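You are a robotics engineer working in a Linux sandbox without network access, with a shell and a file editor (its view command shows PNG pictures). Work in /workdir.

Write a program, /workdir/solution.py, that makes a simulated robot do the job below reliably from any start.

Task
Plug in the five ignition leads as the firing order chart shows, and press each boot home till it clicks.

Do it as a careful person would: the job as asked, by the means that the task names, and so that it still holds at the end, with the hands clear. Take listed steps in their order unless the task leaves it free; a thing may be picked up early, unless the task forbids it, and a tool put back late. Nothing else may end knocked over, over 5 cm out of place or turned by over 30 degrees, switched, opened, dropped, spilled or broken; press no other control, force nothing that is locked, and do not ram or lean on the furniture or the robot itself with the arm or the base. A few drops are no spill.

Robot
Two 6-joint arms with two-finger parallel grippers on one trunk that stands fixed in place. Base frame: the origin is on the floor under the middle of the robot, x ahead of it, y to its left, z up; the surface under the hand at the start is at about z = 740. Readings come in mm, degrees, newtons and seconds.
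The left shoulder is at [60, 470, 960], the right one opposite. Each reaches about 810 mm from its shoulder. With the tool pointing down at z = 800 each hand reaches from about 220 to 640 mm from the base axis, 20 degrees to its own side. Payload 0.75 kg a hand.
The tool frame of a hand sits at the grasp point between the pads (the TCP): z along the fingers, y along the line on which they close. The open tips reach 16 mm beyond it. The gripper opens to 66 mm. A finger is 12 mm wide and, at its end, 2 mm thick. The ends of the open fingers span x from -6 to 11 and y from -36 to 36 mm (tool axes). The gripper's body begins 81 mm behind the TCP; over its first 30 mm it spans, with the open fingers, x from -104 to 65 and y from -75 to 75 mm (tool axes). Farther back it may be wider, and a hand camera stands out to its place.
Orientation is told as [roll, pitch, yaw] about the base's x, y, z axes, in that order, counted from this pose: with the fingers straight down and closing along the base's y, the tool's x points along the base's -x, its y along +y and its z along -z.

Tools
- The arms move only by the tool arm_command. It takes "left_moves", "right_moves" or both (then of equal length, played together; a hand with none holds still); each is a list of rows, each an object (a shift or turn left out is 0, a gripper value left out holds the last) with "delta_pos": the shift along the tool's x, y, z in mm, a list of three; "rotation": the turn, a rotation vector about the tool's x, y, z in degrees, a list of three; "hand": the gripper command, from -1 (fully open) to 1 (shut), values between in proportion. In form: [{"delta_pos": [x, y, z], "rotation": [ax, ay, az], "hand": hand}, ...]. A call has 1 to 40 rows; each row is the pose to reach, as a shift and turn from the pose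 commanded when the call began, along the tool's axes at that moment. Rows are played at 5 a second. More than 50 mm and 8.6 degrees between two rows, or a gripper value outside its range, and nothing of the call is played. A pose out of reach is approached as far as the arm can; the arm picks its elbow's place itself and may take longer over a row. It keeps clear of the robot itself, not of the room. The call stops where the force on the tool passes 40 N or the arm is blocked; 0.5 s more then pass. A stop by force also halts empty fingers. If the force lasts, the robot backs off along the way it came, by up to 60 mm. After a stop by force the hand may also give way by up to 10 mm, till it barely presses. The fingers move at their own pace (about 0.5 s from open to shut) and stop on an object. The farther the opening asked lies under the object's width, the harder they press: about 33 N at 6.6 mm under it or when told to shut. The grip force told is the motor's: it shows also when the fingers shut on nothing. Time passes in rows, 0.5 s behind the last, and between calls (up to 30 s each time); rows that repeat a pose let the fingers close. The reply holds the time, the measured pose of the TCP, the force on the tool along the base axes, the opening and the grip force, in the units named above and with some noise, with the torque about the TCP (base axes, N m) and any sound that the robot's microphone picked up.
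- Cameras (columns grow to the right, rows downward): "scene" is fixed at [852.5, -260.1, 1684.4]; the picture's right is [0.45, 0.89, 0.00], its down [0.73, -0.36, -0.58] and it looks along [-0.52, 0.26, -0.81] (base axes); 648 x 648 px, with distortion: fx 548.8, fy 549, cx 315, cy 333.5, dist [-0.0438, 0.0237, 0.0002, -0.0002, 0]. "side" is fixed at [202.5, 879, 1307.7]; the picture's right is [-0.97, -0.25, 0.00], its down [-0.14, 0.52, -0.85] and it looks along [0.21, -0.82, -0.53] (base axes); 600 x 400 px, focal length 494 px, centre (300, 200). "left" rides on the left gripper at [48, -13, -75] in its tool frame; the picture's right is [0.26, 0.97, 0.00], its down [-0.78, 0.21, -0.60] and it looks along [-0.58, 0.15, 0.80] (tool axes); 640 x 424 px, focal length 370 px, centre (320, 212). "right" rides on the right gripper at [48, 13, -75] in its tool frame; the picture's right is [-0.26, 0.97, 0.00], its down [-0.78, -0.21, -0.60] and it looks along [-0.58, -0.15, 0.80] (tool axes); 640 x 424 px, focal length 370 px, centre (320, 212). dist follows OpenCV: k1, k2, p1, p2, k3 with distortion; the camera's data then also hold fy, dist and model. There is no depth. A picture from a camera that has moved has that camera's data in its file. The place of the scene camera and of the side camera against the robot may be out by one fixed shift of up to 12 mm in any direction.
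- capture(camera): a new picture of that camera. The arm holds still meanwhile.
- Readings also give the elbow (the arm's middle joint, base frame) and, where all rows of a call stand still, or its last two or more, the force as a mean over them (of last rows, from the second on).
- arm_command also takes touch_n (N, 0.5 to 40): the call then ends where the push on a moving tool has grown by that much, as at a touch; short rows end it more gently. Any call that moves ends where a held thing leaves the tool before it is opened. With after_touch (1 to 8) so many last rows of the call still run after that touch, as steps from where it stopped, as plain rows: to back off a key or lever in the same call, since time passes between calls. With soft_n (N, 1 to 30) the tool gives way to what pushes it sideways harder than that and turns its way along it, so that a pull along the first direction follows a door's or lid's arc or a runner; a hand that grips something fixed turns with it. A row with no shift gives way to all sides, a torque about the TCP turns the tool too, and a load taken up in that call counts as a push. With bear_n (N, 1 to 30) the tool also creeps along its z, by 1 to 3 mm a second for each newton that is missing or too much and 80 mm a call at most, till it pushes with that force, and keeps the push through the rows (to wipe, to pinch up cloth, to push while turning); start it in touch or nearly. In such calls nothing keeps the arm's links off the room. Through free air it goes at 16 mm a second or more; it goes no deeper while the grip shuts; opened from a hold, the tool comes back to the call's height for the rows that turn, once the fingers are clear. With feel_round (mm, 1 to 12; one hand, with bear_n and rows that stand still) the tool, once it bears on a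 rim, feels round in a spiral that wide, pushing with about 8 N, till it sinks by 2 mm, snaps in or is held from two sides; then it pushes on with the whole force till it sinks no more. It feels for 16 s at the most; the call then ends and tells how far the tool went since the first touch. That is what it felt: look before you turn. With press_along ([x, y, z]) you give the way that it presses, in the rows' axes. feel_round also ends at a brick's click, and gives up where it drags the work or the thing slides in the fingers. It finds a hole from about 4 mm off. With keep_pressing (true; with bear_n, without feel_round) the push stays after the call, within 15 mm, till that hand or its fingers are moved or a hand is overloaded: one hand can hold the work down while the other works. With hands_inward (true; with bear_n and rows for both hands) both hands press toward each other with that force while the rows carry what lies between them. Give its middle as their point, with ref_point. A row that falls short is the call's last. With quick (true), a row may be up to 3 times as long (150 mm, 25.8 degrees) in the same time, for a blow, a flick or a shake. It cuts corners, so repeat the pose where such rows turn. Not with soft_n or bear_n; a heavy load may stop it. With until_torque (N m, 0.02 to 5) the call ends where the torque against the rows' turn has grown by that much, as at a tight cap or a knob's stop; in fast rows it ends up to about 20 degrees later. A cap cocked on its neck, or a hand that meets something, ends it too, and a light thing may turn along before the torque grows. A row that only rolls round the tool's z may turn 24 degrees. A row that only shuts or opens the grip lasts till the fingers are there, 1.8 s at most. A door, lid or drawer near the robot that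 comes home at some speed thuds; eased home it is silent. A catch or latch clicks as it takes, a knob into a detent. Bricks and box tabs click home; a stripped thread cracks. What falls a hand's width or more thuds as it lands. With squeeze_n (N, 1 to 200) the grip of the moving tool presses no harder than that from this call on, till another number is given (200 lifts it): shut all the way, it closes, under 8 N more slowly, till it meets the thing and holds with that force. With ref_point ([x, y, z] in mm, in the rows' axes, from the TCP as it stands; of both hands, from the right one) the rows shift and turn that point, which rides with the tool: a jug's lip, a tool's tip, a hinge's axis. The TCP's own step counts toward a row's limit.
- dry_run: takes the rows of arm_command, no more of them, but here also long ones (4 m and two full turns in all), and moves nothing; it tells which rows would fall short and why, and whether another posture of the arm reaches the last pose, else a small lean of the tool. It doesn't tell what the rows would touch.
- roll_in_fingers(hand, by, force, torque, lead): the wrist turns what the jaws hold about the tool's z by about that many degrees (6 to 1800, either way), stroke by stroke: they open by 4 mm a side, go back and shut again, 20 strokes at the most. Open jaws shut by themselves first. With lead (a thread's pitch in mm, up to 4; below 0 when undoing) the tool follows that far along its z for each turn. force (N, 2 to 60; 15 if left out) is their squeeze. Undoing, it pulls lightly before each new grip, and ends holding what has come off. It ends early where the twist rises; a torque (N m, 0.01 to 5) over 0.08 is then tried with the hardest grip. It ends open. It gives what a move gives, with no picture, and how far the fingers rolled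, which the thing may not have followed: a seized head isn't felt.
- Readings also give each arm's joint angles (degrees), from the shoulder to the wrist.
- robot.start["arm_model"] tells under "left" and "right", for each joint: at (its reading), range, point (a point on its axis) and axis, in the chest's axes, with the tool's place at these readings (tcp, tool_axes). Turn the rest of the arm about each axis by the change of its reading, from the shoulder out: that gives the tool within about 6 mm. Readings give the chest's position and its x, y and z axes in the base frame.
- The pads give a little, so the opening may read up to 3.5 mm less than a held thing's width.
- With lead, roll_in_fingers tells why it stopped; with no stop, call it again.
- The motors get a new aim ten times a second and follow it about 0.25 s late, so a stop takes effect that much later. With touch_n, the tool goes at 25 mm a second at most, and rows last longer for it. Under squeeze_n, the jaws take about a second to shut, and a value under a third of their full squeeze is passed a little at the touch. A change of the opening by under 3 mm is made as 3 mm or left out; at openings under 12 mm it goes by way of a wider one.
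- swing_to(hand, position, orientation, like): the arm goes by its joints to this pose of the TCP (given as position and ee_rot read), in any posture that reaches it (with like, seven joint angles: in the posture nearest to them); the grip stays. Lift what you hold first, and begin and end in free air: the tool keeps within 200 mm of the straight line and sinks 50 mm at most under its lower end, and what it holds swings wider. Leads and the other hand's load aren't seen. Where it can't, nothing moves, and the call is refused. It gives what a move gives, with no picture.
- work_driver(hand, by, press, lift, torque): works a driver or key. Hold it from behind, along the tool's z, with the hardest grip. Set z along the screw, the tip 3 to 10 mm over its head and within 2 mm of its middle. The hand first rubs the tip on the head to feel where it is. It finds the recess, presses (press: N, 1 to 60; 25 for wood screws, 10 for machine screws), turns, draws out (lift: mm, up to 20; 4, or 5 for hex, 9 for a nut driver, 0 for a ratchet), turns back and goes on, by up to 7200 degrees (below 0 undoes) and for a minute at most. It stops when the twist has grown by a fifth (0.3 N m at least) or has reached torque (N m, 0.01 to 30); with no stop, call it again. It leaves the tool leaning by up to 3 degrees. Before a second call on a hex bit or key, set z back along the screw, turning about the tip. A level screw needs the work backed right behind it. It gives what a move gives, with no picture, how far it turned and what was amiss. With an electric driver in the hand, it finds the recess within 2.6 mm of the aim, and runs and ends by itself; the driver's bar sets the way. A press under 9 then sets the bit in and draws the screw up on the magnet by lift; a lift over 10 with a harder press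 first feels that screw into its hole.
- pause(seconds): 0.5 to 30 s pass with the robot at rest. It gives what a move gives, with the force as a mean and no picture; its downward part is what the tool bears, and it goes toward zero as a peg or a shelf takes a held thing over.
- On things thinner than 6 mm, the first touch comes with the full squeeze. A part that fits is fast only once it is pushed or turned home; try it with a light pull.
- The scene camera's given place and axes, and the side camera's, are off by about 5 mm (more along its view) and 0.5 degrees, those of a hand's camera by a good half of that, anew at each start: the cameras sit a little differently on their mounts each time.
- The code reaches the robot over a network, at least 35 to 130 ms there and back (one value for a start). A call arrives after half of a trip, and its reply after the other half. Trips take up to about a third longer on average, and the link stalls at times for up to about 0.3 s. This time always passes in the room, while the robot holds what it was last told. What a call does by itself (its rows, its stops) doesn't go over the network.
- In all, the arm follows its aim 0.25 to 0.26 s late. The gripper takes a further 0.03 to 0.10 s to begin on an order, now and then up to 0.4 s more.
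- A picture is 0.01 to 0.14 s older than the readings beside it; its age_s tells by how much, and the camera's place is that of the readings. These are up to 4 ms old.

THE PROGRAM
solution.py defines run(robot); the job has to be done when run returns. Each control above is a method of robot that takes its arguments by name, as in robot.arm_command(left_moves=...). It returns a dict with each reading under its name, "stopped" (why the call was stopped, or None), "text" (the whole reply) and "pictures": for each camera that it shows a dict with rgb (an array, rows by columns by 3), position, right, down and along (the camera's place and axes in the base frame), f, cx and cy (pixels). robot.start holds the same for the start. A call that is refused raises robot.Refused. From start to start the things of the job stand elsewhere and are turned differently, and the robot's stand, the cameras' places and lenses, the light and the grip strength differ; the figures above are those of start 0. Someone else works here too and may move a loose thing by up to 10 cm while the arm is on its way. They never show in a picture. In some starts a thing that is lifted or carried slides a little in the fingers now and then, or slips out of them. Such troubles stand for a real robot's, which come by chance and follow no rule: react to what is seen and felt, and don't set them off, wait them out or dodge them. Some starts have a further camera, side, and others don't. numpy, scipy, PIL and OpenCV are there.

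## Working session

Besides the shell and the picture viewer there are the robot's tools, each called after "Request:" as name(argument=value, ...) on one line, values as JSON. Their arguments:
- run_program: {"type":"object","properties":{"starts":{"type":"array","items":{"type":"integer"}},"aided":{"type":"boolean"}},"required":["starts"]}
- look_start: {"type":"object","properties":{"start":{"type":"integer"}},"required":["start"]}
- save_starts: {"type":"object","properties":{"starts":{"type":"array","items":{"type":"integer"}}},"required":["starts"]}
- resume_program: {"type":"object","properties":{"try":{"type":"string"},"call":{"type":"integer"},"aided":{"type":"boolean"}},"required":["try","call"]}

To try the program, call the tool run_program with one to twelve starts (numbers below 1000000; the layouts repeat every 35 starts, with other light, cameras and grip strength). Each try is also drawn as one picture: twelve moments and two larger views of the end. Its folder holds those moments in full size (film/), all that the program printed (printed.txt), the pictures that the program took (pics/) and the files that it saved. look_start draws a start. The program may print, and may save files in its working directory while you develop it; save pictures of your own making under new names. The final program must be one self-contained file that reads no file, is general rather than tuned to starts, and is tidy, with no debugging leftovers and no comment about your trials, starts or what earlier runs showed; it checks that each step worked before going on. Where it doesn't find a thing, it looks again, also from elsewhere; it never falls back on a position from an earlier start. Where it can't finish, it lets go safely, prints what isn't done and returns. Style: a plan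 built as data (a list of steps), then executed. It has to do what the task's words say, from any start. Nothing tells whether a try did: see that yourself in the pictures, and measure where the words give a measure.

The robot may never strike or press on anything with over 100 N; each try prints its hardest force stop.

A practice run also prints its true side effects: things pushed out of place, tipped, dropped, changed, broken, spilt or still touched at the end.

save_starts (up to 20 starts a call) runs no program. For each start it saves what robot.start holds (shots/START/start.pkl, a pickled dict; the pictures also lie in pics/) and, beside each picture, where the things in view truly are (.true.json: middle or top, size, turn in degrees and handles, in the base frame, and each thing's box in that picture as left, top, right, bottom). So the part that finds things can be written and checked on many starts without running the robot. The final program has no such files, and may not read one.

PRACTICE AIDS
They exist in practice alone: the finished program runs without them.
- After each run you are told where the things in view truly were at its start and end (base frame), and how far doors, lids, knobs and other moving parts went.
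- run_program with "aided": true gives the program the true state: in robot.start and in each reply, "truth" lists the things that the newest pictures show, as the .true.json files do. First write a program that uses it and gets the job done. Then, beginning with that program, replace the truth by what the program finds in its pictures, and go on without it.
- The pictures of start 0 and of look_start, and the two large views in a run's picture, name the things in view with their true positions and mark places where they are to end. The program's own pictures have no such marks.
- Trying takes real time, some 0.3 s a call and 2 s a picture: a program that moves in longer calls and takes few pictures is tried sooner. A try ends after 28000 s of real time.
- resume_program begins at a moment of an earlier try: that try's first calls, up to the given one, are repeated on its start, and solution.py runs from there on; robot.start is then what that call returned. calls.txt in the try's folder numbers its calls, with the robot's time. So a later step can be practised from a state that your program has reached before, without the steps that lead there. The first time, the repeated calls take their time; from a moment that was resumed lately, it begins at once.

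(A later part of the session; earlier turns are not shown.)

```bash
cd /workdir; wc -l src/*; cat src/f_job.py
```

```text
  123 src/a_geom.py
  217 src/b_shapes.py
  344 src/c_view.py
  321 src/d_arm.py
  212 src/e_room.py
  613 src/f_job.py
    4 src/z_dev.py
 1834 total
# -------------------------------------------------------------------- the job

# heading (toward the arm's own side), lean, camera distance
BEARING_VIEWS = ((-45, 5, 290), (-100, 5, 250), (-90, 40, 260), (-45, 30, 215), (5, 45, 235), (25, 5, 230),
                 (-30, -25, 220))
# Where the cameras look for loose boots: beside the engine, in front of it and farther out.
BESIDE = {"left": [(-50, 210), (-50, 340), (-50, 460)], "right": [(-50, -330), (-50, -460), (-50, -580)]}
IN_FRONT = {"left": [(-130, 100), (-140, 270), (-130, -30)], "right": [(-130, -200), (-140, -390), (-130, -70)]}
FARTHER = {"left": [(110, 280), (110, 420), (20, 30)], "right": [(110, -400), (110, -540), (20, -130)]}
SEARCH = {colour: {name: first[name] + second[name] + FARTHER[name] for name in FARTHER}
          for colour, first, second in (("red", BESIDE, IN_FRONT), ("black", IN_FRONT, BESIDE))}
# About where the other boot hangs when this one is held: ahead of, left of and above the hand.
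HANG = {LONG: (95, 0, -215), SHORT: (120, 0, -305), BLACK: (170, 0, -180)}
# Views of a hanging boot: heading (toward the other hand), lean, distance, how far off the boot may be.
WIDE_VIEWS = ((80, 40, 320, 150), (105, 40, 320, 150), (55, 40, 320, 150), (80, 25, 420, 200))
NEAR_VIEWS = ((60, 42, 220, 60), (105, 42, 220, 60), (82, 58, 220, 60), (125, 35, 220, 60), (40, 35, 220, 60))


def find_engine(pictures):
    """The base frame's pose in the engine's frame, from the fixed cameras."""
    found = [seek_engine_on_table(pictures[name]) for name in ("scene", "side") if name in pictures]
    found = sorted((pair for pair in found if pair[1].share > 0.3 and pair[1].count > 150), key=lambda pair: -pair[1].count)
    if not found:
        return None
    place = np.mean([T for T, _ in found if norm(T[:2, 3] - found[0][0][:2, 3]) < 50], axis=0)
    return inverse(pose(turn(Z * heading_of(place[:3, 0])), [*place[:2, 3], TABLE_Z]))


def free_flanks(view, boot, frame):
    """How far from a lying boot's axis there is nothing but table, on its narrower side."""
    offsets = np.arange(boot.radius + 2, 25)
    points = np.array([[[side * u, 0, h] for side in (1, -1) for h in range(-22, 0, 3)] for u in offsets])
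    pixels = view.project(apply(frame, points))
    taken = (view.sample(pixels, view.colours["red"]) > 0.5) & view.shows(pixels)
    return offsets[np.argmax(np.r_[taken.sum(1)[:-1] > 1, True])]


class Grasp(namedtuple("Grasp", "angle roll bite opening")):
    """A way to take a boot: its angle to the fingers, the hand's roll about it, its depth in the jaws, their opening."""

    @property
    def hold(self):
        return hold_for(self.angle, self.bite)

    def tool(self, frame, back=0):
        """The tool's pose at a boot with this frame, or this far short of it."""
        return frame @ nudge([0, 0, self.roll, 0, 0, 0]) @ shifted(inverse(self.hold), back * Y)

    def unlike(self, other):
        return np.abs(np.subtract(self, other)) @ [1, 0.5, 4, 0.3]


def agree(a, b):
    """Whether two sightings from different sides are of the same boot."""
    middle = apply(crossed([a, b]), -10 * Z)
    return (max(angle_between(middle - s.eye, s.middle - s.eye) for s in (a, b)) < 0.7
            and angle_between(a.pose[:3, 2], b.pose[:3, 2]) < 25)


class Job:
    def __init__(self, robot):
        self.robot, self.random = robot, np.random.default_rng(0)
        self.arms, self.order, self.lead, self.seated, self.ends = [], [], None, {}, {}
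        self.empty, self.failed = Counter(), []

    @property
    def done(self):
        return [lead for lead in LEADS if all(socket in self.seated for socket in lead.sockets)]

    # Getting about

    @property
    def solids(self):
        return [solid for socket, end in self.seated.items() for solid in seated_solids(end.boot, socket)]

    def room(self, arm, cables=()):
        anchor, lead = None, self.lead
        if arm.boot and arm.other.boot:
            anchor = apply(arm.other.tool @ arm.other.hold, arm.other.boot.tail - 30 * Z)
        elif arm.boot and set(lead.sockets) & set(self.seated):
            anchor = next(SOCKETS[socket] + 60 * Z for socket in lead.sockets if socket in self.seated)
        return Room(arm, self.solids, [cable_of(lead) for lead in self.done] + list(cables), anchor, lead and lead.length)

    def try_to_go(self, arm, goals, cables=(), tries=120):
        """Go through free air to the first of the goals that can be reached; gives that goal, or None."""
        room = self.room(arm, cables)
        for goal in goals:
            route = room.route(goal, self.random, tries)
            if route:
                arm.move(*route)
                arm.way_out = None
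                if not arm.in_step:
                    arm.swing(arm.aim)
                return goal
        return None

    def go(self, arm, goals, cables=()):
        goal = self.try_to_go(arm, goals, cables)
        if goal is None:
            raise Trouble(f"the {arm.name} arm finds no free way")
        return goal

    @staticmethod
    def parking(arm):
        return pose(DOWN, apply(arm.base, arm.links.points[1]) + [270, -40 * arm.side, 70])

    def park(self, arm):
        if norm(arm.tool[:3, 3] - self.parking(arm)[:3, 3]) > 80:
            self.go(arm, [shifted(self.parking(arm), Z * up) for up in (0, 50)])

    def clear_hands(self):
        """Open each hand that holds no boot, draw it back the way it came and park it."""
        for arm in self.arms:
            if not arm.boot:
                if arm.opening < RELEASE:
                    arm.grip(RELEASE)
                if arm.way_out is not None:
                    way_out, arm.way_out = arm.way_out, None
                    arm.move(way_out)
                self.park(arm)

    # Getting ready

    def find_bearings(self):
        pictures = self.robot.start["pictures"]
        base = find_engine(pictures)
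        if base is None:
            base = find_engine(self.robot.capture(camera="scene")["pictures"])
        if base is None:
            raise Trouble("the engine is not to be seen")
        self.arms = [Arm(self.robot, name, base) for name in ("left", "right")]
        self.arms[0].other, self.arms[1].other = self.arms[::-1]
        for arm in self.arms:
            arm.swing(arm.posture(self.parking(arm)))

    def calibrate(self, side):
        """Look at the engine from several sides to learn an arm's errors."""
        arm, target, hues = self.arms[side], np.array([30, (10, -95)[side], 65]), []
        for heading, lean, distance in BEARING_VIEWS:
            goals = (arm.aimed(leaning(arm.side * heading, lean + more), target, distance) for more in range(0, 45, 5))
            if self.try_to_go(arm, (goal for goal in goals if goal[2, 3] > 150), tries=12) is not None:
                arm.rest()
                if not arm.sightings:
                    arm.measure_mount()
                view = arm.look()
                fit = fit_engine(view, view.pose, (6, 4, 3, 2)) if len(arm.sightings) > 3 else seek_engine_from_hand(view)
                note("cal", arm.name, heading, lean, gap(view.pose, fit.pose), round(fit.count), round(fit.share, 2))
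                if fit.share > 0.33 and fit.count > 70:
                    arm.learn(fit)
                    view.pose = fit.pose
                    hues.append(view.table_hues())
        self.park(arm)
        if len(arm.sightings) < 4:
            raise Trouble(f"the {arm.name} hand's camera does not find the engine")
        arm.tan = np.median(np.concatenate(hues), axis=0)

    def choose_order(self):
        self.order = [(lead, ends) for lead, ends in arrange(self.arms, LEADS, []) if ends]
        note("order", [[(e.arm.name, e.socket, e.heading, e.angle) for e in ends] for _, ends in self.order])

    # Picking a lead up

    def spot(self, view, boot, ways, near=None, within=np.inf):
        """Loose boots in a picture."""
        def allowed(points):
            close = norm(points - near) < within if near is not None else True
            return close & (points[:, 2] > -15) & ~hidden(points + 2 * Z, view.eye, ENGINE.solids + self.solids)

        return [sighting for sighting in spot_boots(view, boot, ways, allowed)
                if least_distance(ENGINE.solids + self.solids, sighting.middle[None]) > 0]

    def spot_again(self, view, boot, frame, within):
        """The best sighting of a boot that was seen about here before."""
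        place, found = apply(frame, -10 * Z), [sight_boot(view, boot, frame, [6, 10, 1, 8, 8, 8], 5)]
        if found[0].score < 0.7:
            found += self.spot(view, boot, ANY_WAY, place, within)
        best = max(found, key=lambda s: s.score - norm(s.middle - place) / within / 3)
        note("refind", gap(frame, best.pose), [round(float(s.score), 2) for s in found])
        return best

    def survey(self, arm, target):
        """Look down on a part of the table; gives None if the arm cannot."""
        out = heading_of(np.subtract(target, apply(arm.base, arm.links.points[1])[:2]))
        goals = (arm.aimed(leaning(out * share, lean), [*target, 5], distance, 10)
                 for distance in (380, 450) for lean in (-22, -10, 0, 10, 25) for share in (0.3, 1))
        self.park(arm.other)
        arm.opening = OPEN
        return None if self.try_to_go(arm, goals, tries=30) is None else arm.look()

    def grasps(self, end, frame, liked):
        """The ways to take a boot that lies on something, those most like the given one first."""
        arm, floor = end.arm, min(0, apply(frame, -10 * Z)[2] - end.boot.radius)
        room, solids, tried = self.room(arm), self.solids + [arm.slab], Counter()
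        choices = product({*(end.angle + np.array([0, 3, 7, 12, 20])), 80, 90},
                          {side * roll for side in (1, -1) for roll in (0, 8, 12, 16, 20, 25, 30, 40, 50, 75)},
                          (BITE, 6.5, 5, 3.8, 2.8), {liked.opening, 2 * end.boot.radius + 5.5})
        for grasp in sorted((Grasp(*choice) for choice in choices), key=liked.unlike):
            if tried[grasp[:2]]:
                continue
            tool, above = grasp.tool(frame), grasp.tool(frame, 75)
            hand = apply(tool, hand_points(2 * round(grasp.opening / 2), arm.side))
            if furniture_distance(hand, floor) > 0.4:
                tried[grasp[:2]] += 1
                if min(furniture_distance(hand[norm(hand - tool[:3, 3]) > 45], floor), least_distance(solids, hand)) > 6:
                    q = arm.posture(above)
                    if q is not None and [*arm.follow([tool], above, q)][-1] is not None \
                            and room.margins(q)[0].min() > -15 and arm.may_reach(above, tool):
                        yield grasp

    def merit(self, end, view, sighting):
        """How good a boot is to pick up (0 to 1)."""
        best = Grasp(end.angle, 0, BITE, 28)
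        grasp = next(self.grasps(end, sighting.pose, best), None)
        if grasp is None:
            return 0
        failures = sum(norm(sighting.middle - place) < 20 for place in self.failed)
        return (ramp(sighting.score, 0, 0.55) * (0.3 + 0.7 * ramp(free_flanks(view, end.boot, sighting.pose), 11, 18))
                * (1 - 0.6 * ramp(best.unlike(grasp), 0, 45)) * 0.4 ** failures)

    def choose_boot(self, ends):
        """Look over the table for a handy boot; failing one, for any of this kind of lead that a hand can take."""
        colour, rated, views = ends[0].boot.colour, [(0, None, None)], []

        def rate(end, view, ways, worth):
            found = [(worth * self.merit(end, view, sighting), end, sighting) for sighting in self.spot(view, end.boot, ways)]
            note("survey", end.arm.name, end.boot.pin, [(round(m, 2), round(s.score, 2), s.middle) for m, _, s in found])
            rated.extend(found)
            rated.sort(key=lambda choice: -choice[0])
            return bool(found)

        places = [(end, place) for places in zip(*(SEARCH[colour][end.arm.name] for end in ends[::-1]))
                  for end, place in zip(ends[::-1], places)]
        for k, (end, place) in enumerate(sorted(places, key=lambda choice: self.empty[colour, choice[1]])):
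            view = self.survey(end.arm, place)
            self.empty[colour, place] += view is None or not rate(end, view, LYING, 1)
            views += [(end.arm, view)] if view else []
            if rated[0][0] > max(0.9 - 0.12 * k, 0.15):
                return rated[0][1:]
        for (arm, view), end in product(views, ends):
            rate(end._replace(arm=arm), view, ANY_WAY, 0.8 if end.arm is arm else 0.4)
        if rated[0][1] is None:
            raise Trouble(f"no {colour} boot lies within reach")
        return rated[0][1:]

    def fetch(self, lead, ends):
        """Pick up a lead of this kind; one that only the wrong hand can take is laid down elsewhere first."""
        self.lead = lead
        for _ in range(3):
            end, sighting = self.choose_boot(ends)
            self.failed.append(sighting.middle)
            self.pick(end, sighting.pose)
            self.failed.pop()
            if any(end.arm is right.arm and end.boot is right.boot for right in ends):
                self.ends[end.arm] = next(right for right in ends if right.arm is end.arm)
                return
            self.let_go(end.arm)
        raise Trouble("the lead does not come to lie handy")

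    def pick(self, end, frame):
        """Pick a lead up by this boot."""
        arm, boot, grasp = end.arm, end.boot, Grasp(end.angle, 0, BITE, 34)
        self.park(arm.other)
        for height, within in ((75, 60), (28, 20), (0, 0)):
            grasp = next(self.grasps(end, frame, grasp._replace(bite=BITE)), None)
            if grasp is None:
                raise Trouble("there is no room to take the boot")
            arm.opening = 34 if height == 75 else grasp.opening
            if height == 75 or norm(gap(arm.tool, grasp.tool(frame))[:3]) > 20:
                self.go(arm, [grasp.tool(frame, 75)])
            arm.way_out = grasp.tool(frame, 75)
            if height < 75:
                arm.settle(grasp.tool(frame, height), 1.5 if height or grasp.bite > 5 else 0.7)
            if height:
                view = arm.look()
                seen = self.spot_again(view, boot, frame, within)
                if seen.score < 0.3:
                    raise Trouble("the boot is no longer where it was")
                frame = boot_pose(seen.pose[:3, 3], seen.pose[:3, 2])
            if height == 75:
                grasp = Grasp(end.angle, 0, BITE, np.clip(2 * free_flanks(view, boot, frame) - 7, 2 * boot.radius + 5.5, 34))
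        note("grasp", grasp)
        self.close(end, grasp.hold)
        arm.move(arm.way_out)

    def close(self, end, hold):
        arm = end.arm
        arm.grip(0)
        note("width", arm.width)
        if not 2 * end.boot.radius - 4.5 < arm.width < 2 * end.boot.radius + 1.5:
< truncated lines 298-333 >
...   # Taking the other end

    @staticmethod
    def meeting(holder):
        """Where the second hand takes a boot that hangs from this one."""
        return np.array([-120, holder.base[1, 3] + 80 * holder.side, 135])

    def lift(self, arm):
        """Raise the held lead till it hangs free."""
        if arm.tool[2, 3] < 300:
            heading = heading_of(arm.tool[:3, 1]) - 90
            self.try_to_go(arm, (pose(leaning(heading, lean), [*arm.tool[:2, 3], 380]) for lean in (15, 30, 45)))

    def present(self, arm):
        """Hold the lead up so that its other boot hangs at the meeting place, best with the hand clear of the slab."""
        self.lift(arm)
        steep = max(angle_between(arm.hold[:3, 2], Z) - 60, 0)
        goals = [pose(leaning(heading, lean), self.meeting(arm) - turn(Z * heading) @ HANG[arm.boot])
                 for lean in (15 + steep, 25 + steep, 35) for heading in -arm.side * np.array([50, 60, 70, 80, 90])]
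        self.go(arm, sorted(goals, key=lambda goal: goal[0, 3] < arm.slab.high[0] + 20))
        arm.rest(1)

    def hanging_cable(self, holder, boot, frame):
        return cable_between((holder.boot, holder.tool @ holder.hold), (boot, frame), self.lead.length)

    def sight_hanging(self, arm, boot, place, views, enough):
        """Look at a hanging boot from side after side, till two sightings agree or one scores enough."""
        cable, seen = self.hanging_cable(arm.other, boot, standing(place)), []
        for heading, lean, distance, within in views:
            goals = [arm.aimed(leaning(-arm.side * heading, lean + more), place, distance, 10) for more in (0, 10, -10)]
            goals = [T for T in goals if cKDTree(cable).query(apply(T, hand_points(66, arm.side)))[0].min() > 45]
            if self.try_to_go(arm, goals, [cable], 40) is not None:
                found = [s for s in self.spot(arm.look(), boot, HANGING, place, within) if s.middle[2] > 35]
                note("hang", [(round(f.score, 2), f.middle, f.pose[:3, 2]) for f in found])
                pairs = [pair for pair in product(seen, found) if agree(*pair)]
                if pairs:
                    return list(max(pairs, key=lambda pair: pair[0].score + pair[1].score))
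                seen = sorted(seen + found, key=lambda sighting: -sighting.score)
                if seen and seen[0].score > enough:
                    break
        return seen[:1]

    def find_hanging(self, arm, boot):
        """Sightings of the boot that hangs from the other hand, once that has brought it to the meeting place."""
        holder, meeting = arm.other, self.meeting(arm.other)
        rough = self.sight_hanging(arm, boot, meeting, WIDE_VIEWS, 0.45)
        if not rough:
            raise Trouble("the hanging boot is not to be seen")
        place, before = apply(crossed(rough), -10 * Z), holder.tool
        note("hang offset", turn(Z * (90 - heading_of(before[:3, 1]))) @ (place - before[:3, 3]))
        if (np.abs(meeting - place) > [25, 80, 35]).any():
            shift = np.clip(meeting - place, -80, 80) * [1, 0, 1]
            self.try_to_go(holder, [shifted(before, share * shift) for share in (1, 0.6, 0.3, 0)])
            holder.rest(1.5)
        sightings = self.sight_hanging(arm, boot, place + holder.tool[:3, 3] - before[:3, 3], NEAR_VIEWS, np.inf)
        if len(sightings) < 2:
            raise Trouble("the hanging boot is not to be made out")
        return sightings

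    def sides_to_take(self, arm, grasp, frame, cable):
        """A hanging boot's frame, rolled toward each side that the hand can take it from, best first."""
        room, rated = self.room(arm, [cable[:-6]]), []
        for roll in range(0, 360, 10):
            rolled = frame @ nudge([0, 0, roll, 0, 0, 0])
            before = grasp.tool(rolled, 70)
            q = arm.posture(before)
            path = [q] if q is None else [q, *arm.follow([grasp.tool(rolled)], before, q)]
            if path[-1] is not None:
                margins, crowding = room.margins(path[-1])
                spare = min(min(arm.links.ease(q) for q in path) / 25, margins[:2].min() / 30 + 0.5, 1)
                rated.append((spare - 0.3 * crowding - np.abs(path[-1] - arm.q).max() / 400, rolled))
        rated.sort(key=lambda side: -side[0])
        note("options", [(round(o[0], 2), round(heading_of(-o[1][:3, 1]))) for o in rated[:5]])
        return [rolled for _, rolled in rated]

    def take(self, end):
        """Take the boot that hangs from the other hand."""
        arm, boot, grasp = end.arm, end.boot, Grasp(max(end.angle, 53), 0, BITE + 1.5, 50)
        arm.opening = OPEN
        sightings = self.find_hanging(arm, boot)
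        frame, arm.opening = crossed(sightings), grasp.opening
        cable = self.hanging_cable(arm.other, boot, frame)
        sides = [(side, grasp.tool(side, 70)) for side in self.sides_to_take(arm, grasp, frame, cable)[:6]]
        arm.way_out = self.go(arm, [before for _, before in sides], [cable, apply(frame, [boot.tip])])
        frame = next(side for side, before in sides if before is arm.way_out)
        for back in (30, 0):
            near = self.spot_again(arm.look(), boot, frame, 25)
            if near.score > 0.7 and norm(near.middle - apply(frame, -10 * Z)) > 4:
                sightings = [near]
            elif near.score > 0.4:
                sightings.append(near)
            seen = crossed(sightings)
            frame = boot_pose(seen[:3, 3], seen[:3, 2], frame[:3, 1])
            arm.settle(grasp.tool(frame, back), 1.5)
        for _ in range(2):
            near = self.spot_again(arm.look(), boot, frame, 25)
            if near.score < 0.4 or gap(frame, near.pose)[4] > -3.5:
                break
            # The gripper's motor has met the cable and pushes the boot away.
            grasp = grasp._replace(angle=grasp.angle + 4)
            arm.settle(grasp.tool(frame), 1.5)
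        self.close(end, grasp.hold)
        arm.way_out = None

    def join(self, ends):
        """Get the lead's other end into the free hand."""
        held, free = sorted(ends, key=lambda end: not end.arm.boot)
        self.present(held.arm)
        self.take(free)

    # Plugging in

    def ways_in(self, end):
        """The best ways to plug in a boot as the hand now holds it; lets go if there is none."""
        arm, ways = end.arm, []
        if self.measure_hold(arm) and bite_of(arm.hold) > 2.5:
            ways = ranked((Way(end._replace(heading=end.heading + more), arm.hold)
                           for more in (0, 4, -4, 8, -8, 16, -16, 30, -30)), self.done)
        note("ways", end.socket, [(w.end.heading, round(w.rating(self.done), 2)) for w in ways[:3]],
             angle_between(arm.hold[:3, 2], Z), bite_of(arm.hold), inverse(arm.hold)[2, 3])
        if not ways:
            self.let_go(arm)
            raise Trouble(f"the boot sat badly in the {arm.name} hand")
        return sorted(ways, key=lambda way: abs(way.end.heading - end.heading) / 60 - way.rating(self.done))[:3]

    def approach(self, ends):
        """Bring the held boots near their sockets, by turns where the cable between them is short."""
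        waiting = {end.arm: self.ways_in(end) for end in sorted(ends, key=lambda end: -end.arm.tool[2, 3])}
        for attempt in range(5):
            for arm, ways in list(waiting.items()):
                goals = [socket_poses(way.end, arm.hold)[0] for way in ways]
                goal = self.try_to_go(arm, goals, tries=60)
                if goal is not None:
                    self.ends[arm] = next(way.end for way, T in zip(waiting.pop(arm), goals) if T is goal)
                elif attempt:
                    halfway = between(arm.tool, goals[0], 1, 1)
                    halfway = halfway[len(halfway) // 2]
                    note("halfway", arm.name)
                    self.try_to_go(arm, (shifted(halfway, Z * up) for up in (30, 80, 130)), tries=30)
            if not waiting:
                return
        raise Trouble("the boots cannot be brought to their sockets")

    def sight_socket(self, end):
        """From just over the socket: the tool's pose with the boot home, and the shift in the engine's place."""
        arm, boot, before = end.arm, end.boot, end.arm.hold
        arm.settle(socket_poses(end, arm.hold)[1], 2)
        view = self.measure_hold(arm)
        if view is None or (np.abs(gap(before, arm.hold)) > [4, 4, 90, 4, 4, 4]).any():
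            raise Trouble(f"the boot has slid in the {arm.name} hand")
        frame = arm.tool @ arm.hold
        view.cover(apply(frame, boot.outline(apply(inverse(frame), view.eye))[0]), 3)
        fit = fit_engine(view, view.pose, (8, 5, 3, 2, 2), 5)
        shift = apply(view.pose @ inverse(fit.pose), SOCKETS[end.socket]) - SOCKETS[end.socket]
        note("engine", gap(view.pose, fit.pose), round(fit.count), round(fit.share, 2), shift)
        return shift if fit.share > 0.25 and fit.count > 25 and norm(shift) < 6 else np.zeros(3)

    def press(self, end, mouth):
        """Push the boot in at this place till it clicks. If it meets the rim instead, gives where."""
        arm, boot, tip = end.arm, end.boot, apply(end.arm.hold, end.boot.tip)
        over = standing(mouth + Z * boot.pin, end.heading) @ inverse(arm.hold)
        arm.settle(shifted(over, 4 * Z), 0.7, tip)
        force, depth, arm.heard = 1, -4, ""
        while "snap" not in arm.heard:
            if force > 42 or force > 9 and depth < 0.6 or force > 17 and depth < 2.5:
                break
            arm.push(shifted(over, -Z * min(depth + 4, boot.pin + 1)), tip, -force * Z)
            before, depth = depth, (mouth - apply(arm.tool, tip))[2]
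            note(f"   push {force}", apply(arm.tool, tip) - mouth, arm.force)
            force += 4 * (depth < before + 1.5)
        return apply(arm.tool, tip)

    def plug(self, arm):
        """Plug in the boot that this hand holds; after a miss, try the likeliest place that is left."""
        end, misses = self.ends[arm], []
        ahead, socket = turn(Z * end.heading), SOCKETS[end.socket]
        offsets = np.mgrid[-6:6.1:0.5, -4:4.1:0.5, 0:1].reshape(3, -1).T
        offsets = offsets[np.argsort(norm(offsets * [1, 1.4, 0]))] @ ahead.T
        arm.heard = ""
        try:
            for _ in range(8):
                mouth = socket + self.sight_socket(end) - 1.0 * ahead[:, 0]
                offset = next((c for c in offsets if all(norm((c - miss)[:2]) > 2.2 for miss in misses)), offsets[0])
                stop = self.press(end, mouth + offset) - mouth
                note("pressed", end.socket, offset, stop, ahead.T @ stop, arm.heard)
                if "snap" in arm.heard:
                    break
                arm.move(shifted(arm.tool, Z * (8 - stop[2])))
                if stop[2] < -2.5:
                    raise Trouble(f"the boot does not click in {end.socket}")
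                misses.append(stop)
            else:
                raise Trouble(f"the boot does not find {end.socket}")
        finally:
            self.withdraw(end)

    def withdraw(self, end):
        """Leave a boot that has clicked home; lift one that has not."""
        arm = end.arm
        if "snap" in arm.heard:
            self.seated[end.socket] = end
            arm.boot, arm.way_out = None, shifted(arm.tool, 45 * turn(Z * end.heading) @ -X + 25 * Z)
            arm.play([arm.command_for(arm.q)] * 2)
            self.clear_hands()
        else:
            height = apply(arm.tool @ arm.hold, end.boot.tip)[2] - SOCKETS[end.socket][2]
            arm.move(shifted(arm.tool, Z * max(0, 25 - height)))

    def unplug(self, end):
        """Draw a boot out again, so that its lead can be held up anew."""
        arm, hold = end.arm, hold_for(end.angle, BITE)
        _, _, home, outside = socket_poses(end, hold)
        arm.opening = RELEASE
        arm.way_out = self.go(arm, [outside])
        arm.settle(home, 1.5)
        self.close(end, hold)
        arm.heard, start = "", arm.tool
        try:
            for force in range(4, 38, 3):
                arm.push(shifted(start, 2 * Z), apply(hold, end.boot.tip), force * Z)
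                if "pop" in arm.heard or arm.tool[2, 3] > start[2, 3] + 10:
                    break
        finally:
            if "pop" in arm.heard:
                del self.seated[end.socket]
            else:
                arm.boot = None
        if not arm.boot:
            raise Trouble(f"the boot does not come out of {end.socket}")
        arm.move(shifted(start, Z * (end.boot.pin + 45)))

    # The plan

    def steps_for(self, lead, ends):
        """The steps that are left for one lead, as things stand."""
        loose = [end for end in ends if end.socket not in self.seated]
        held = [end for end in loose if end.arm.boot and lead is self.lead]
        steps = []
        if len(loose) == 1 and not held:
            steps.append((self.unplug, next(self.seated[end.socket] for end in ends if end not in loose)))
            loose = ends
        elif not held:
            steps.append((self.fetch, lead, ends))
        if len(held) < len(loose):
            steps.append((self.join, ends))
        steps += [(self.approach, loose)] + [(self.plug, end.arm) for end in loose]
        return [Step(lead.name, step[0], step[1:]) for step in steps]

    def plan(self, given_up):
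        """All the steps that are left."""
        steps = [Step("the hands", self.clear_hands, ())]
        steps += [Step("the hands", self.let_go, (arm,)) for arm in self.arms if arm.boot and self.lead.name in given_up]
        for lead, ends in self.order:
            if lead not in self.done and lead.name not in given_up:
                steps += self.steps_for(lead, ends)
        return steps


Step = namedtuple("Step", "topic action arguments")
PATIENCE = 8  # how often one topic may go wrong


def execute(steps):
    """Run steps in turn; gives the topic of one that went wrong, or None."""
    for step in steps:
        note("==", step.topic, step.action.__name__)
        try:
            step.action(*step.arguments)
        except Trouble as trouble:
            print(f"{step.topic}: {trouble}")
            return step.topic
    return None


def run(robot):
    job = Job(robot)
    preparation = [Step("the engine", job.find_bearings, ()), Step("the left arm", job.calibrate, (0,)),
                   Step("the right arm", job.calibrate, (1,)), Step("the order", job.choose_order, ())]
    if all(any(execute([step]) is None for _ in range(3)) for step in preparation):
        setbacks = Counter()
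        while setbacks["the hands"] < PATIENCE:
            topic = execute(job.plan([topic for topic in setbacks if setbacks[topic] >= PATIENCE]))
            if topic is None:
                break
            setbacks[topic] += 1
    missing = [socket for socket in SOCKETS if socket not in job.seated]
    print("Not plugged in: " + ", ".join(missing) if missing else "All five leads are plugged in.")
```

```bash
cd /workdir; cat src/a_*.py src/b_*.py
```

```text
"""Plug in five ignition leads as the firing order chart shows.

All places are in the engine's frame (mm, degrees): the origin is on the table
under the distributor's centre tower, the axes are those of the robot's base.
"""
from collections import Counter, namedtuple
from functools import cached_property, lru_cache
from itertools import permutations, product

import cv2
import numpy as np
from scipy import ndimage
from scipy.spatial import cKDTree
from scipy.spatial.transform import Rotation

# ------------------------------------------------------------------ geometry

X, Y, Z = np.eye(3)
DOWN = np.diag([-1.0, 1.0, -1.0])
TABLE_Z = 740.0


class Trouble(Exception):
    """A step did not work."""


def norm(v):
    return np.linalg.norm(v, axis=-1)


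def unit(v):
    v = np.asarray(v, float)
    return v / np.maximum(norm(v), 1e-9)[..., None]


def ramp(x, low, high):
    return np.clip((x - low) / (high - low), 0, 1)


def turn(vector):
    return Rotation.from_rotvec(vector, degrees=True).as_matrix()


def turn_of(matrix):
    return Rotation.from_matrix(matrix).as_rotvec(degrees=True)


def pose(axes, place):
    result = np.eye(4)
    result[:3, :3], result[:3, 3] = axes, place
    return result


def inverse(T):
    return pose(T[:3, :3].T, -T[:3, :3].T @ T[:3, 3])


def apply(T, points):
    return np.asarray(points, float) @ T[:3, :3].T + T[:3, 3]


def shifted(T, shift):
    return pose(T[:3, :3], T[:3, 3] + shift)


def nudge(x):
    """The pose given by a rotation vector and a shift."""
    return pose(turn(x[:3]), x[3:])


def gap(A, B):
    """The rotation vector and shift that lead from pose A to B, in A's axes."""
    step = inverse(A) @ B
    return np.r_[turn_of(step[:3, :3]), step[:3, 3]]


def squared_up(axes):
    u, _, v = np.linalg.svd(axes)
    return u @ v


def leaning(heading, lean):
    """Tool axes with the fingers leaning from straight down toward a heading."""
    return turn(Z * heading) @ turn(-Y * lean) @ DOWN


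def heading_of(v):
    return np.degrees(np.arctan2(v[1], v[0]))


def facing(tool):
    """The heading of a hand."""
    return heading_of(np.cross(tool[:3, 1], Z))


def wrapped(angles):
    return (angles + 180) % 360 - 180


def angle_between(a, b):
    return np.degrees(np.arccos(np.clip(unit(a) @ unit(b), -1, 1)))


def blend(A, B, share):
    """The pose this share of the straight way from A to B."""
    return A @ nudge(share * gap(A, B))


def sweep(stations, step, angle):
    """The steps along straight ways from station to station; each of them holds one pose for every arm."""
    for starts, goals in zip(stations, stations[1:]):
        gaps = np.array([gap(A, B) for A, B in zip(starts, goals)])
        count = int(np.ceil(max(norm(gaps[:, :3]).max() / angle, norm(gaps[:, 3:]).max() / step, 1)))
        for k in range(1, count + 1):
            yield [A @ nudge(x * k / count) for A, x in zip(starts, gaps)]


def slopes(function, x, step=0.01):
    """A function's value and Jacobian."""
    value = function(x)
    return value, np.array([(function(x + step * e) - value) / step for e in np.eye(len(x))]).T


# -------------------------------------------------------------------- shapes

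def circle(centre, axis, radius, spacing=2.5):
    """Points and tangents of a circle."""
    u = unit(np.cross(axis, [0.3, 0.5, 0.8]))
    v = np.cross(axis, u)
    t = np.linspace(0, 2 * np.pi, int(np.clip(6.3 * radius / spacing, 12, 60)), endpoint=False)[:, None]
    return centre + radius * (np.cos(t) * u + np.sin(t) * v), np.cos(t) * v - np.sin(t) * u


def segment(a, b, count):
    t = (np.arange(count)[:, None] + 0.5) / count
    return a + t * (b - a), np.tile(unit(b - a), (count, 1))


def joined(parts):
    return tuple(np.concatenate(column) for column in zip(*parts))


def rectangle(centre, u, v, count):
    corners = np.array(centre) + [u + v, v - u, -u - v, u - v]
    return joined(segment(corners[k - 1], corners[k], count) for k in range(4))


class Cone(namedtuple("Cone", "origin axis r0 h0 r1 h1")):
    """A cut cone or cylinder, with radius r0 at height h0 along its axis and r1 at h1."""

    def flanks(self, eye, count):
        """Points and tangents of the two outline edges that are seen from eye."""
        height = (eye - self.origin) @ self.axis
        out = eye - self.origin - height * self.axis
        u = unit(out)
        v = np.cross(self.axis, u)
        cos = np.clip((self.r0 + self.taper * (height - self.h0)) / max(norm(out), 1e-6), -1, 1)
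        ends = [[self.origin + h * self.axis + r * (cos * u + side * np.sqrt(1 - cos ** 2) * v)
                 for r, h in ((self.r0, self.h0), (self.r1, self.h1))] for side in (1, -1)]
        return joined([segment(*ends[0], count), segment(*ends[1][::-1], count)])

    @property
    def taper(self):
        return (self.r1 - self.r0) / (self.h1 - self.h0)

    def hides(self, points, ways):
        """Which of the rays that start at points run through this cone."""
        p = points - self.origin
        h, dh = p @ self.axis, ways @ self.axis
        dh = np.where(np.abs(dh) < 1e-6, 1e-6, dh)
        ta, tb = (self.h0 + 0.1 - h) / dh, (self.h1 - 0.1 - h) / dh
        first, last = np.maximum(np.minimum(ta, tb), 0.5), np.maximum(ta, tb)
        r, dr = self.r0 - 0.25 + self.taper * (h - self.h0), self.taper * dh
        a = 1 - dh ** 2 - dr ** 2
        b = (p * ways).sum(1) - h * dh - r * dr
        c = (p * p).sum(1) - h ** 2 - r ** 2
        nearest = np.clip(-b / np.where(np.abs(a) < 1e-9, 1e-9, a), first, last)
        return (first < last) & (np.min([(a * t + 2 * b) * t + c for t in (first, last, nearest)], axis=0) < 0)

    def distance(self, points):
        p = points - self.origin
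        h = p @ self.axis
        inside = np.clip(h, self.h0, self.h1)
        out = norm(p - h[:, None] * self.axis) - self.r0 - self.taper * (inside - self.h0)
        return np.hypot(np.maximum(out, 0), h - inside)


class Box(namedtuple("Box", "low high")):
    def hides(self, points, ways):
        ways = np.where(np.abs(ways) < 1e-6, 1e-6, ways)
        ta, tb = (np.add(self.low, 0.2) - points) / ways, (np.subtract(self.high, 0.2) - points) / ways
        return np.maximum(np.minimum(ta, tb).max(1), 0.5) < np.maximum(ta, tb).min(1)

    def distance(self, points):
        return norm(points - np.clip(points, self.low, self.high))


def turned(origin, axis, *profile):
    """The cones of a turned part, from its (radius, height) pairs."""
    return [Cone(np.array(origin, float), axis, *a, *b) for a, b in zip(profile, profile[1:]) if b[1] > a[1]]


def hidden(points, eye, solids):
    ways = unit(eye - points)
    return np.any([solid.hides(points, ways) for solid in solids], axis=0)


# ---------------------------------------------------------------- the engine

WELLS = {n: np.array([109.6, 67.4 - 85 * (n - 1), 75]) for n in (1, 2, 3, 4)}
FIRING_ORDER = (1, 3, 4, 2)
# As on the chart, the towers follow the firing order clockwise from the yellow one.
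TOWERS = {n: turn(-90 * k * Z) @ [-26.15, 26.15, 95.2] for k, n in enumerate(FIRING_ORDER)}
SOCKETS = {**{f"well {n}": place for n, place in WELLS.items()},
           **{f"tower {n}": place for n, place in TOWERS.items()},
           "centre tower": np.array([0, 0, 95.2]), "coil": np.array([0, -150.1, 115.2])}
PLATE = Box((-63.9, -255.6, -5), (164.9, 134.4, 7.3))


class Engine:
    """The engine's solids and the edges that show in pictures."""

    def __init__(self):
        coil = SOCKETS["coil"] * [1, 1, 0]
        self.outlined = (turned((0, 0, 0), Z, (49.9, 34.2), (49.9, 48.3), (51.9, 48.3), (49.2, 75))
                         + turned(coil, Z, (26.9, 7), (26.9, 84.1), (10.4, 96.4))
                         + turned((-0.6, 0, 32.9), Y, (18.5, 69.6), (18.5, 82.5))
                         + turned((139.1, 0, 62.4), Y, (12.6, -222), (12.6, 102))
                         + turned((0, 102.3, 62.4), X, (12.6, 80), (12.6, 139))
                         + turned((0, -222.3, 62.4), X, (12.6, 80), (12.6, 139)))
        self.solids = (turned((0, 0, 0), Z, (25, 7), (25, 34.2))
                       + turned((79.9, 0, 62.4), Y, (12.6, -222), (12.6, 102))
                       + [Box((80, -222, 0), (139, 102, 75)), Box((67.5, -231, 0), (151.5, 111, 63)), PLATE])
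        edges = [circle(Z * h, Z, r) for r, h in ((49.2, 75), (51.9, 48.3), (49.9, 34.2))]
        edges += [circle(coil + Z * h, Z, 26.9, 5) for h in (28.3, 48.2, 84.1)]
        edges += [circle(np.array([-0.6, y, 32.9]), Y, 18.5, 6) for y in (69.6, 82.5)]
        edges.append(rectangle((50.5, -60.6, 7.3), 114.4 * X, 195 * Y, 30))
        mouths = []
        for name, top in SOCKETS.items():
            if name.startswith("well"):
                mouths.append(circle(top, Z, 6.4))
                edges += [circle(top, Z, 16.3, 5), rectangle(top + [-11.8, -31, 0], 12.3 * X, 10.2 * Y, 4),
                          rectangle((67.3, top[1], 47.8), 11.1 * Z, 11.2 * Y, 4)]
            else:
                r, foot = 10 if name == "tower 1" else 9.5, top[2] - (18.8 if name == "coil" else 20.2)
                mouths.append(circle(top, Z, 3.7))
                edges += [circle(top * [1, 1, 0] + Z * h, Z, r, 4) for h in (foot, top[2] - 2.3)]
                side, chamfer = turned(top * [1, 1, 0], Z, (r, foot), (r, top[2] - 2.3), (r - 2.3, top[2]))
                self.outlined.append(side)
                self.solids.append(chamfer)
        self.solids += self.outlined
        self.mouths, self.edges = joined(mouths), joined(edges)

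    def outline(self, eye):
        """Points and tangents of the edges seen from eye, and which of them are dark inside."""
        flanks = [cone.flanks(eye, int(np.clip((cone.h1 - cone.h0) / 4.5, 3, 24))) for cone in self.outlined]
        points, tangents = joined([self.mouths, self.edges] + flanks)
        seen = ~hidden(points, eye, self.solids)
        return points[seen], tangents[seen], (np.arange(len(points)) < len(self.mouths[0]))[seen]

    @cached_property
    def distances(self):
        grid = np.moveaxis(np.mgrid[-120:220:4, -320:200:4, 0:184:4], 0, -1)
        bulk = self.solids + [Box((67.5, -235, 0), (151.5, 115, 75))]
        return np.min([solid.distance(grid.reshape(-1, 3).astype(np.float32)) for solid in bulk],
                      axis=0).reshape(grid.shape[:3])

    def distance(self, points):
        return ndimage.map_coordinates(self.distances, (points - [-120, -320, 0]).T / 4, order=1, mode="nearest")


ENGINE = Engine()


# ----------------------------------------------------------------- the boots

class Boot(namedtuple("Boot", "radius body pin_radius pin colour pin_colour")):
    """A kind of boot. Its frame sits where the body meets the pin, with z toward the tip."""

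    TAPER, NECK, CABLE = 10, 4.25, 3.1

    @property
    def tip(self):
        return Z * self.pin

    @property
    def tail(self):
        return -Z * (self.body + self.TAPER)

    @property
    def cones(self):
        chamfer = self.pin_radius / 3
        return turned((0, 0, 0), Z, (self.NECK, self.tail[2]), (self.radius, -self.body), (self.radius, 0),
                      (self.pin_radius, 0), (self.pin_radius, self.pin - chamfer), (self.pin_radius - chamfer, self.pin))

    def outline(self, eye):
        """Points and tangents of the edges seen from eye, all in the boot's frame."""
        cones = self.cones
        rims = []
        for r, h in ((self.NECK, self.tail[2]), (self.radius, 0), (cones[-1].r0, cones[-1].h0), (cones[-1].r1, self.pin)):
            points, tangents = circle(Z * h, Z, r, 1.2)
            near, slant = (points - Z * h) @ eye > 0, unit(eye - Z * h)[2]
            # A rim seen edge-on counts once, and the chamfer shows only against the background.
            keep = near == (eye[2] < self.pin) if h == cones[-1].h0 else near | (abs(slant) > 0.2)
            rims.append((points[keep], tangents[keep]))
        points, tangents = joined([cone.flanks(eye, int(cone.h1 - cone.h0)) for cone in cones] + rims)
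        cable = Cone(self.tail, Z, self.CABLE, -20, self.CABLE, 0)
        seen = ~hidden(points, eye, cones + [cable])
        return points[seen], tangents[seen]


LONG = Boot(9.25, 22, 6.75, 40, "red", "black")
SHORT = Boot(8.25, 20, 3.6, 14, "red", "brass")
BLACK = Boot(8.25, 20, 3.6, 14, "black", "brass")


def boot_pose(place, way, up=Z):
    """The frame of a boot that points this way, with its y upward."""
    across = unit(np.cross(up, way) + 1e-6 * unit(np.cross(X + 0.1 * Y, way)))
    return pose(np.c_[across, np.cross(unit(way), across), unit(way)], place)


def standing(place, heading=0):
    """The frame of a boot that points down, as taken by a hand with this heading."""
    return pose(turn(Z * heading) @ np.c_[-Y, -X, -Z], place)


def seated_solids(boot, socket):
    """A plugged boot and the stiff start of its cable."""
    return turned(SOCKETS[socket], Z, (boot.radius, 0), (boot.radius, boot.body), (boot.NECK, boot.body + boot.TAPER),
                  (1, boot.body + 35))


def cable_between(a, b, length):
    """Points along a stiff cable that leaves two boots, each given by its kind and its frame."""
    tails = np.array([apply(frame, boot.tail) for boot, frame in (a, b)])
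    t = np.linspace(0, 1, 30)[:, None]
    curves = [(1 - t) ** 2 * ((1 + 2 * t) * tails[0] - 3 * t * reach * a[1][:3, 2])
              + t ** 2 * ((3 - 2 * t) * tails[1] - 3 * (1 - t) * reach * b[1][:3, 2]) for reach in range(20, 300, 20)]
    return min(curves, key=lambda curve: abs(norm(np.diff(curve, axis=0)).sum() - length))
```

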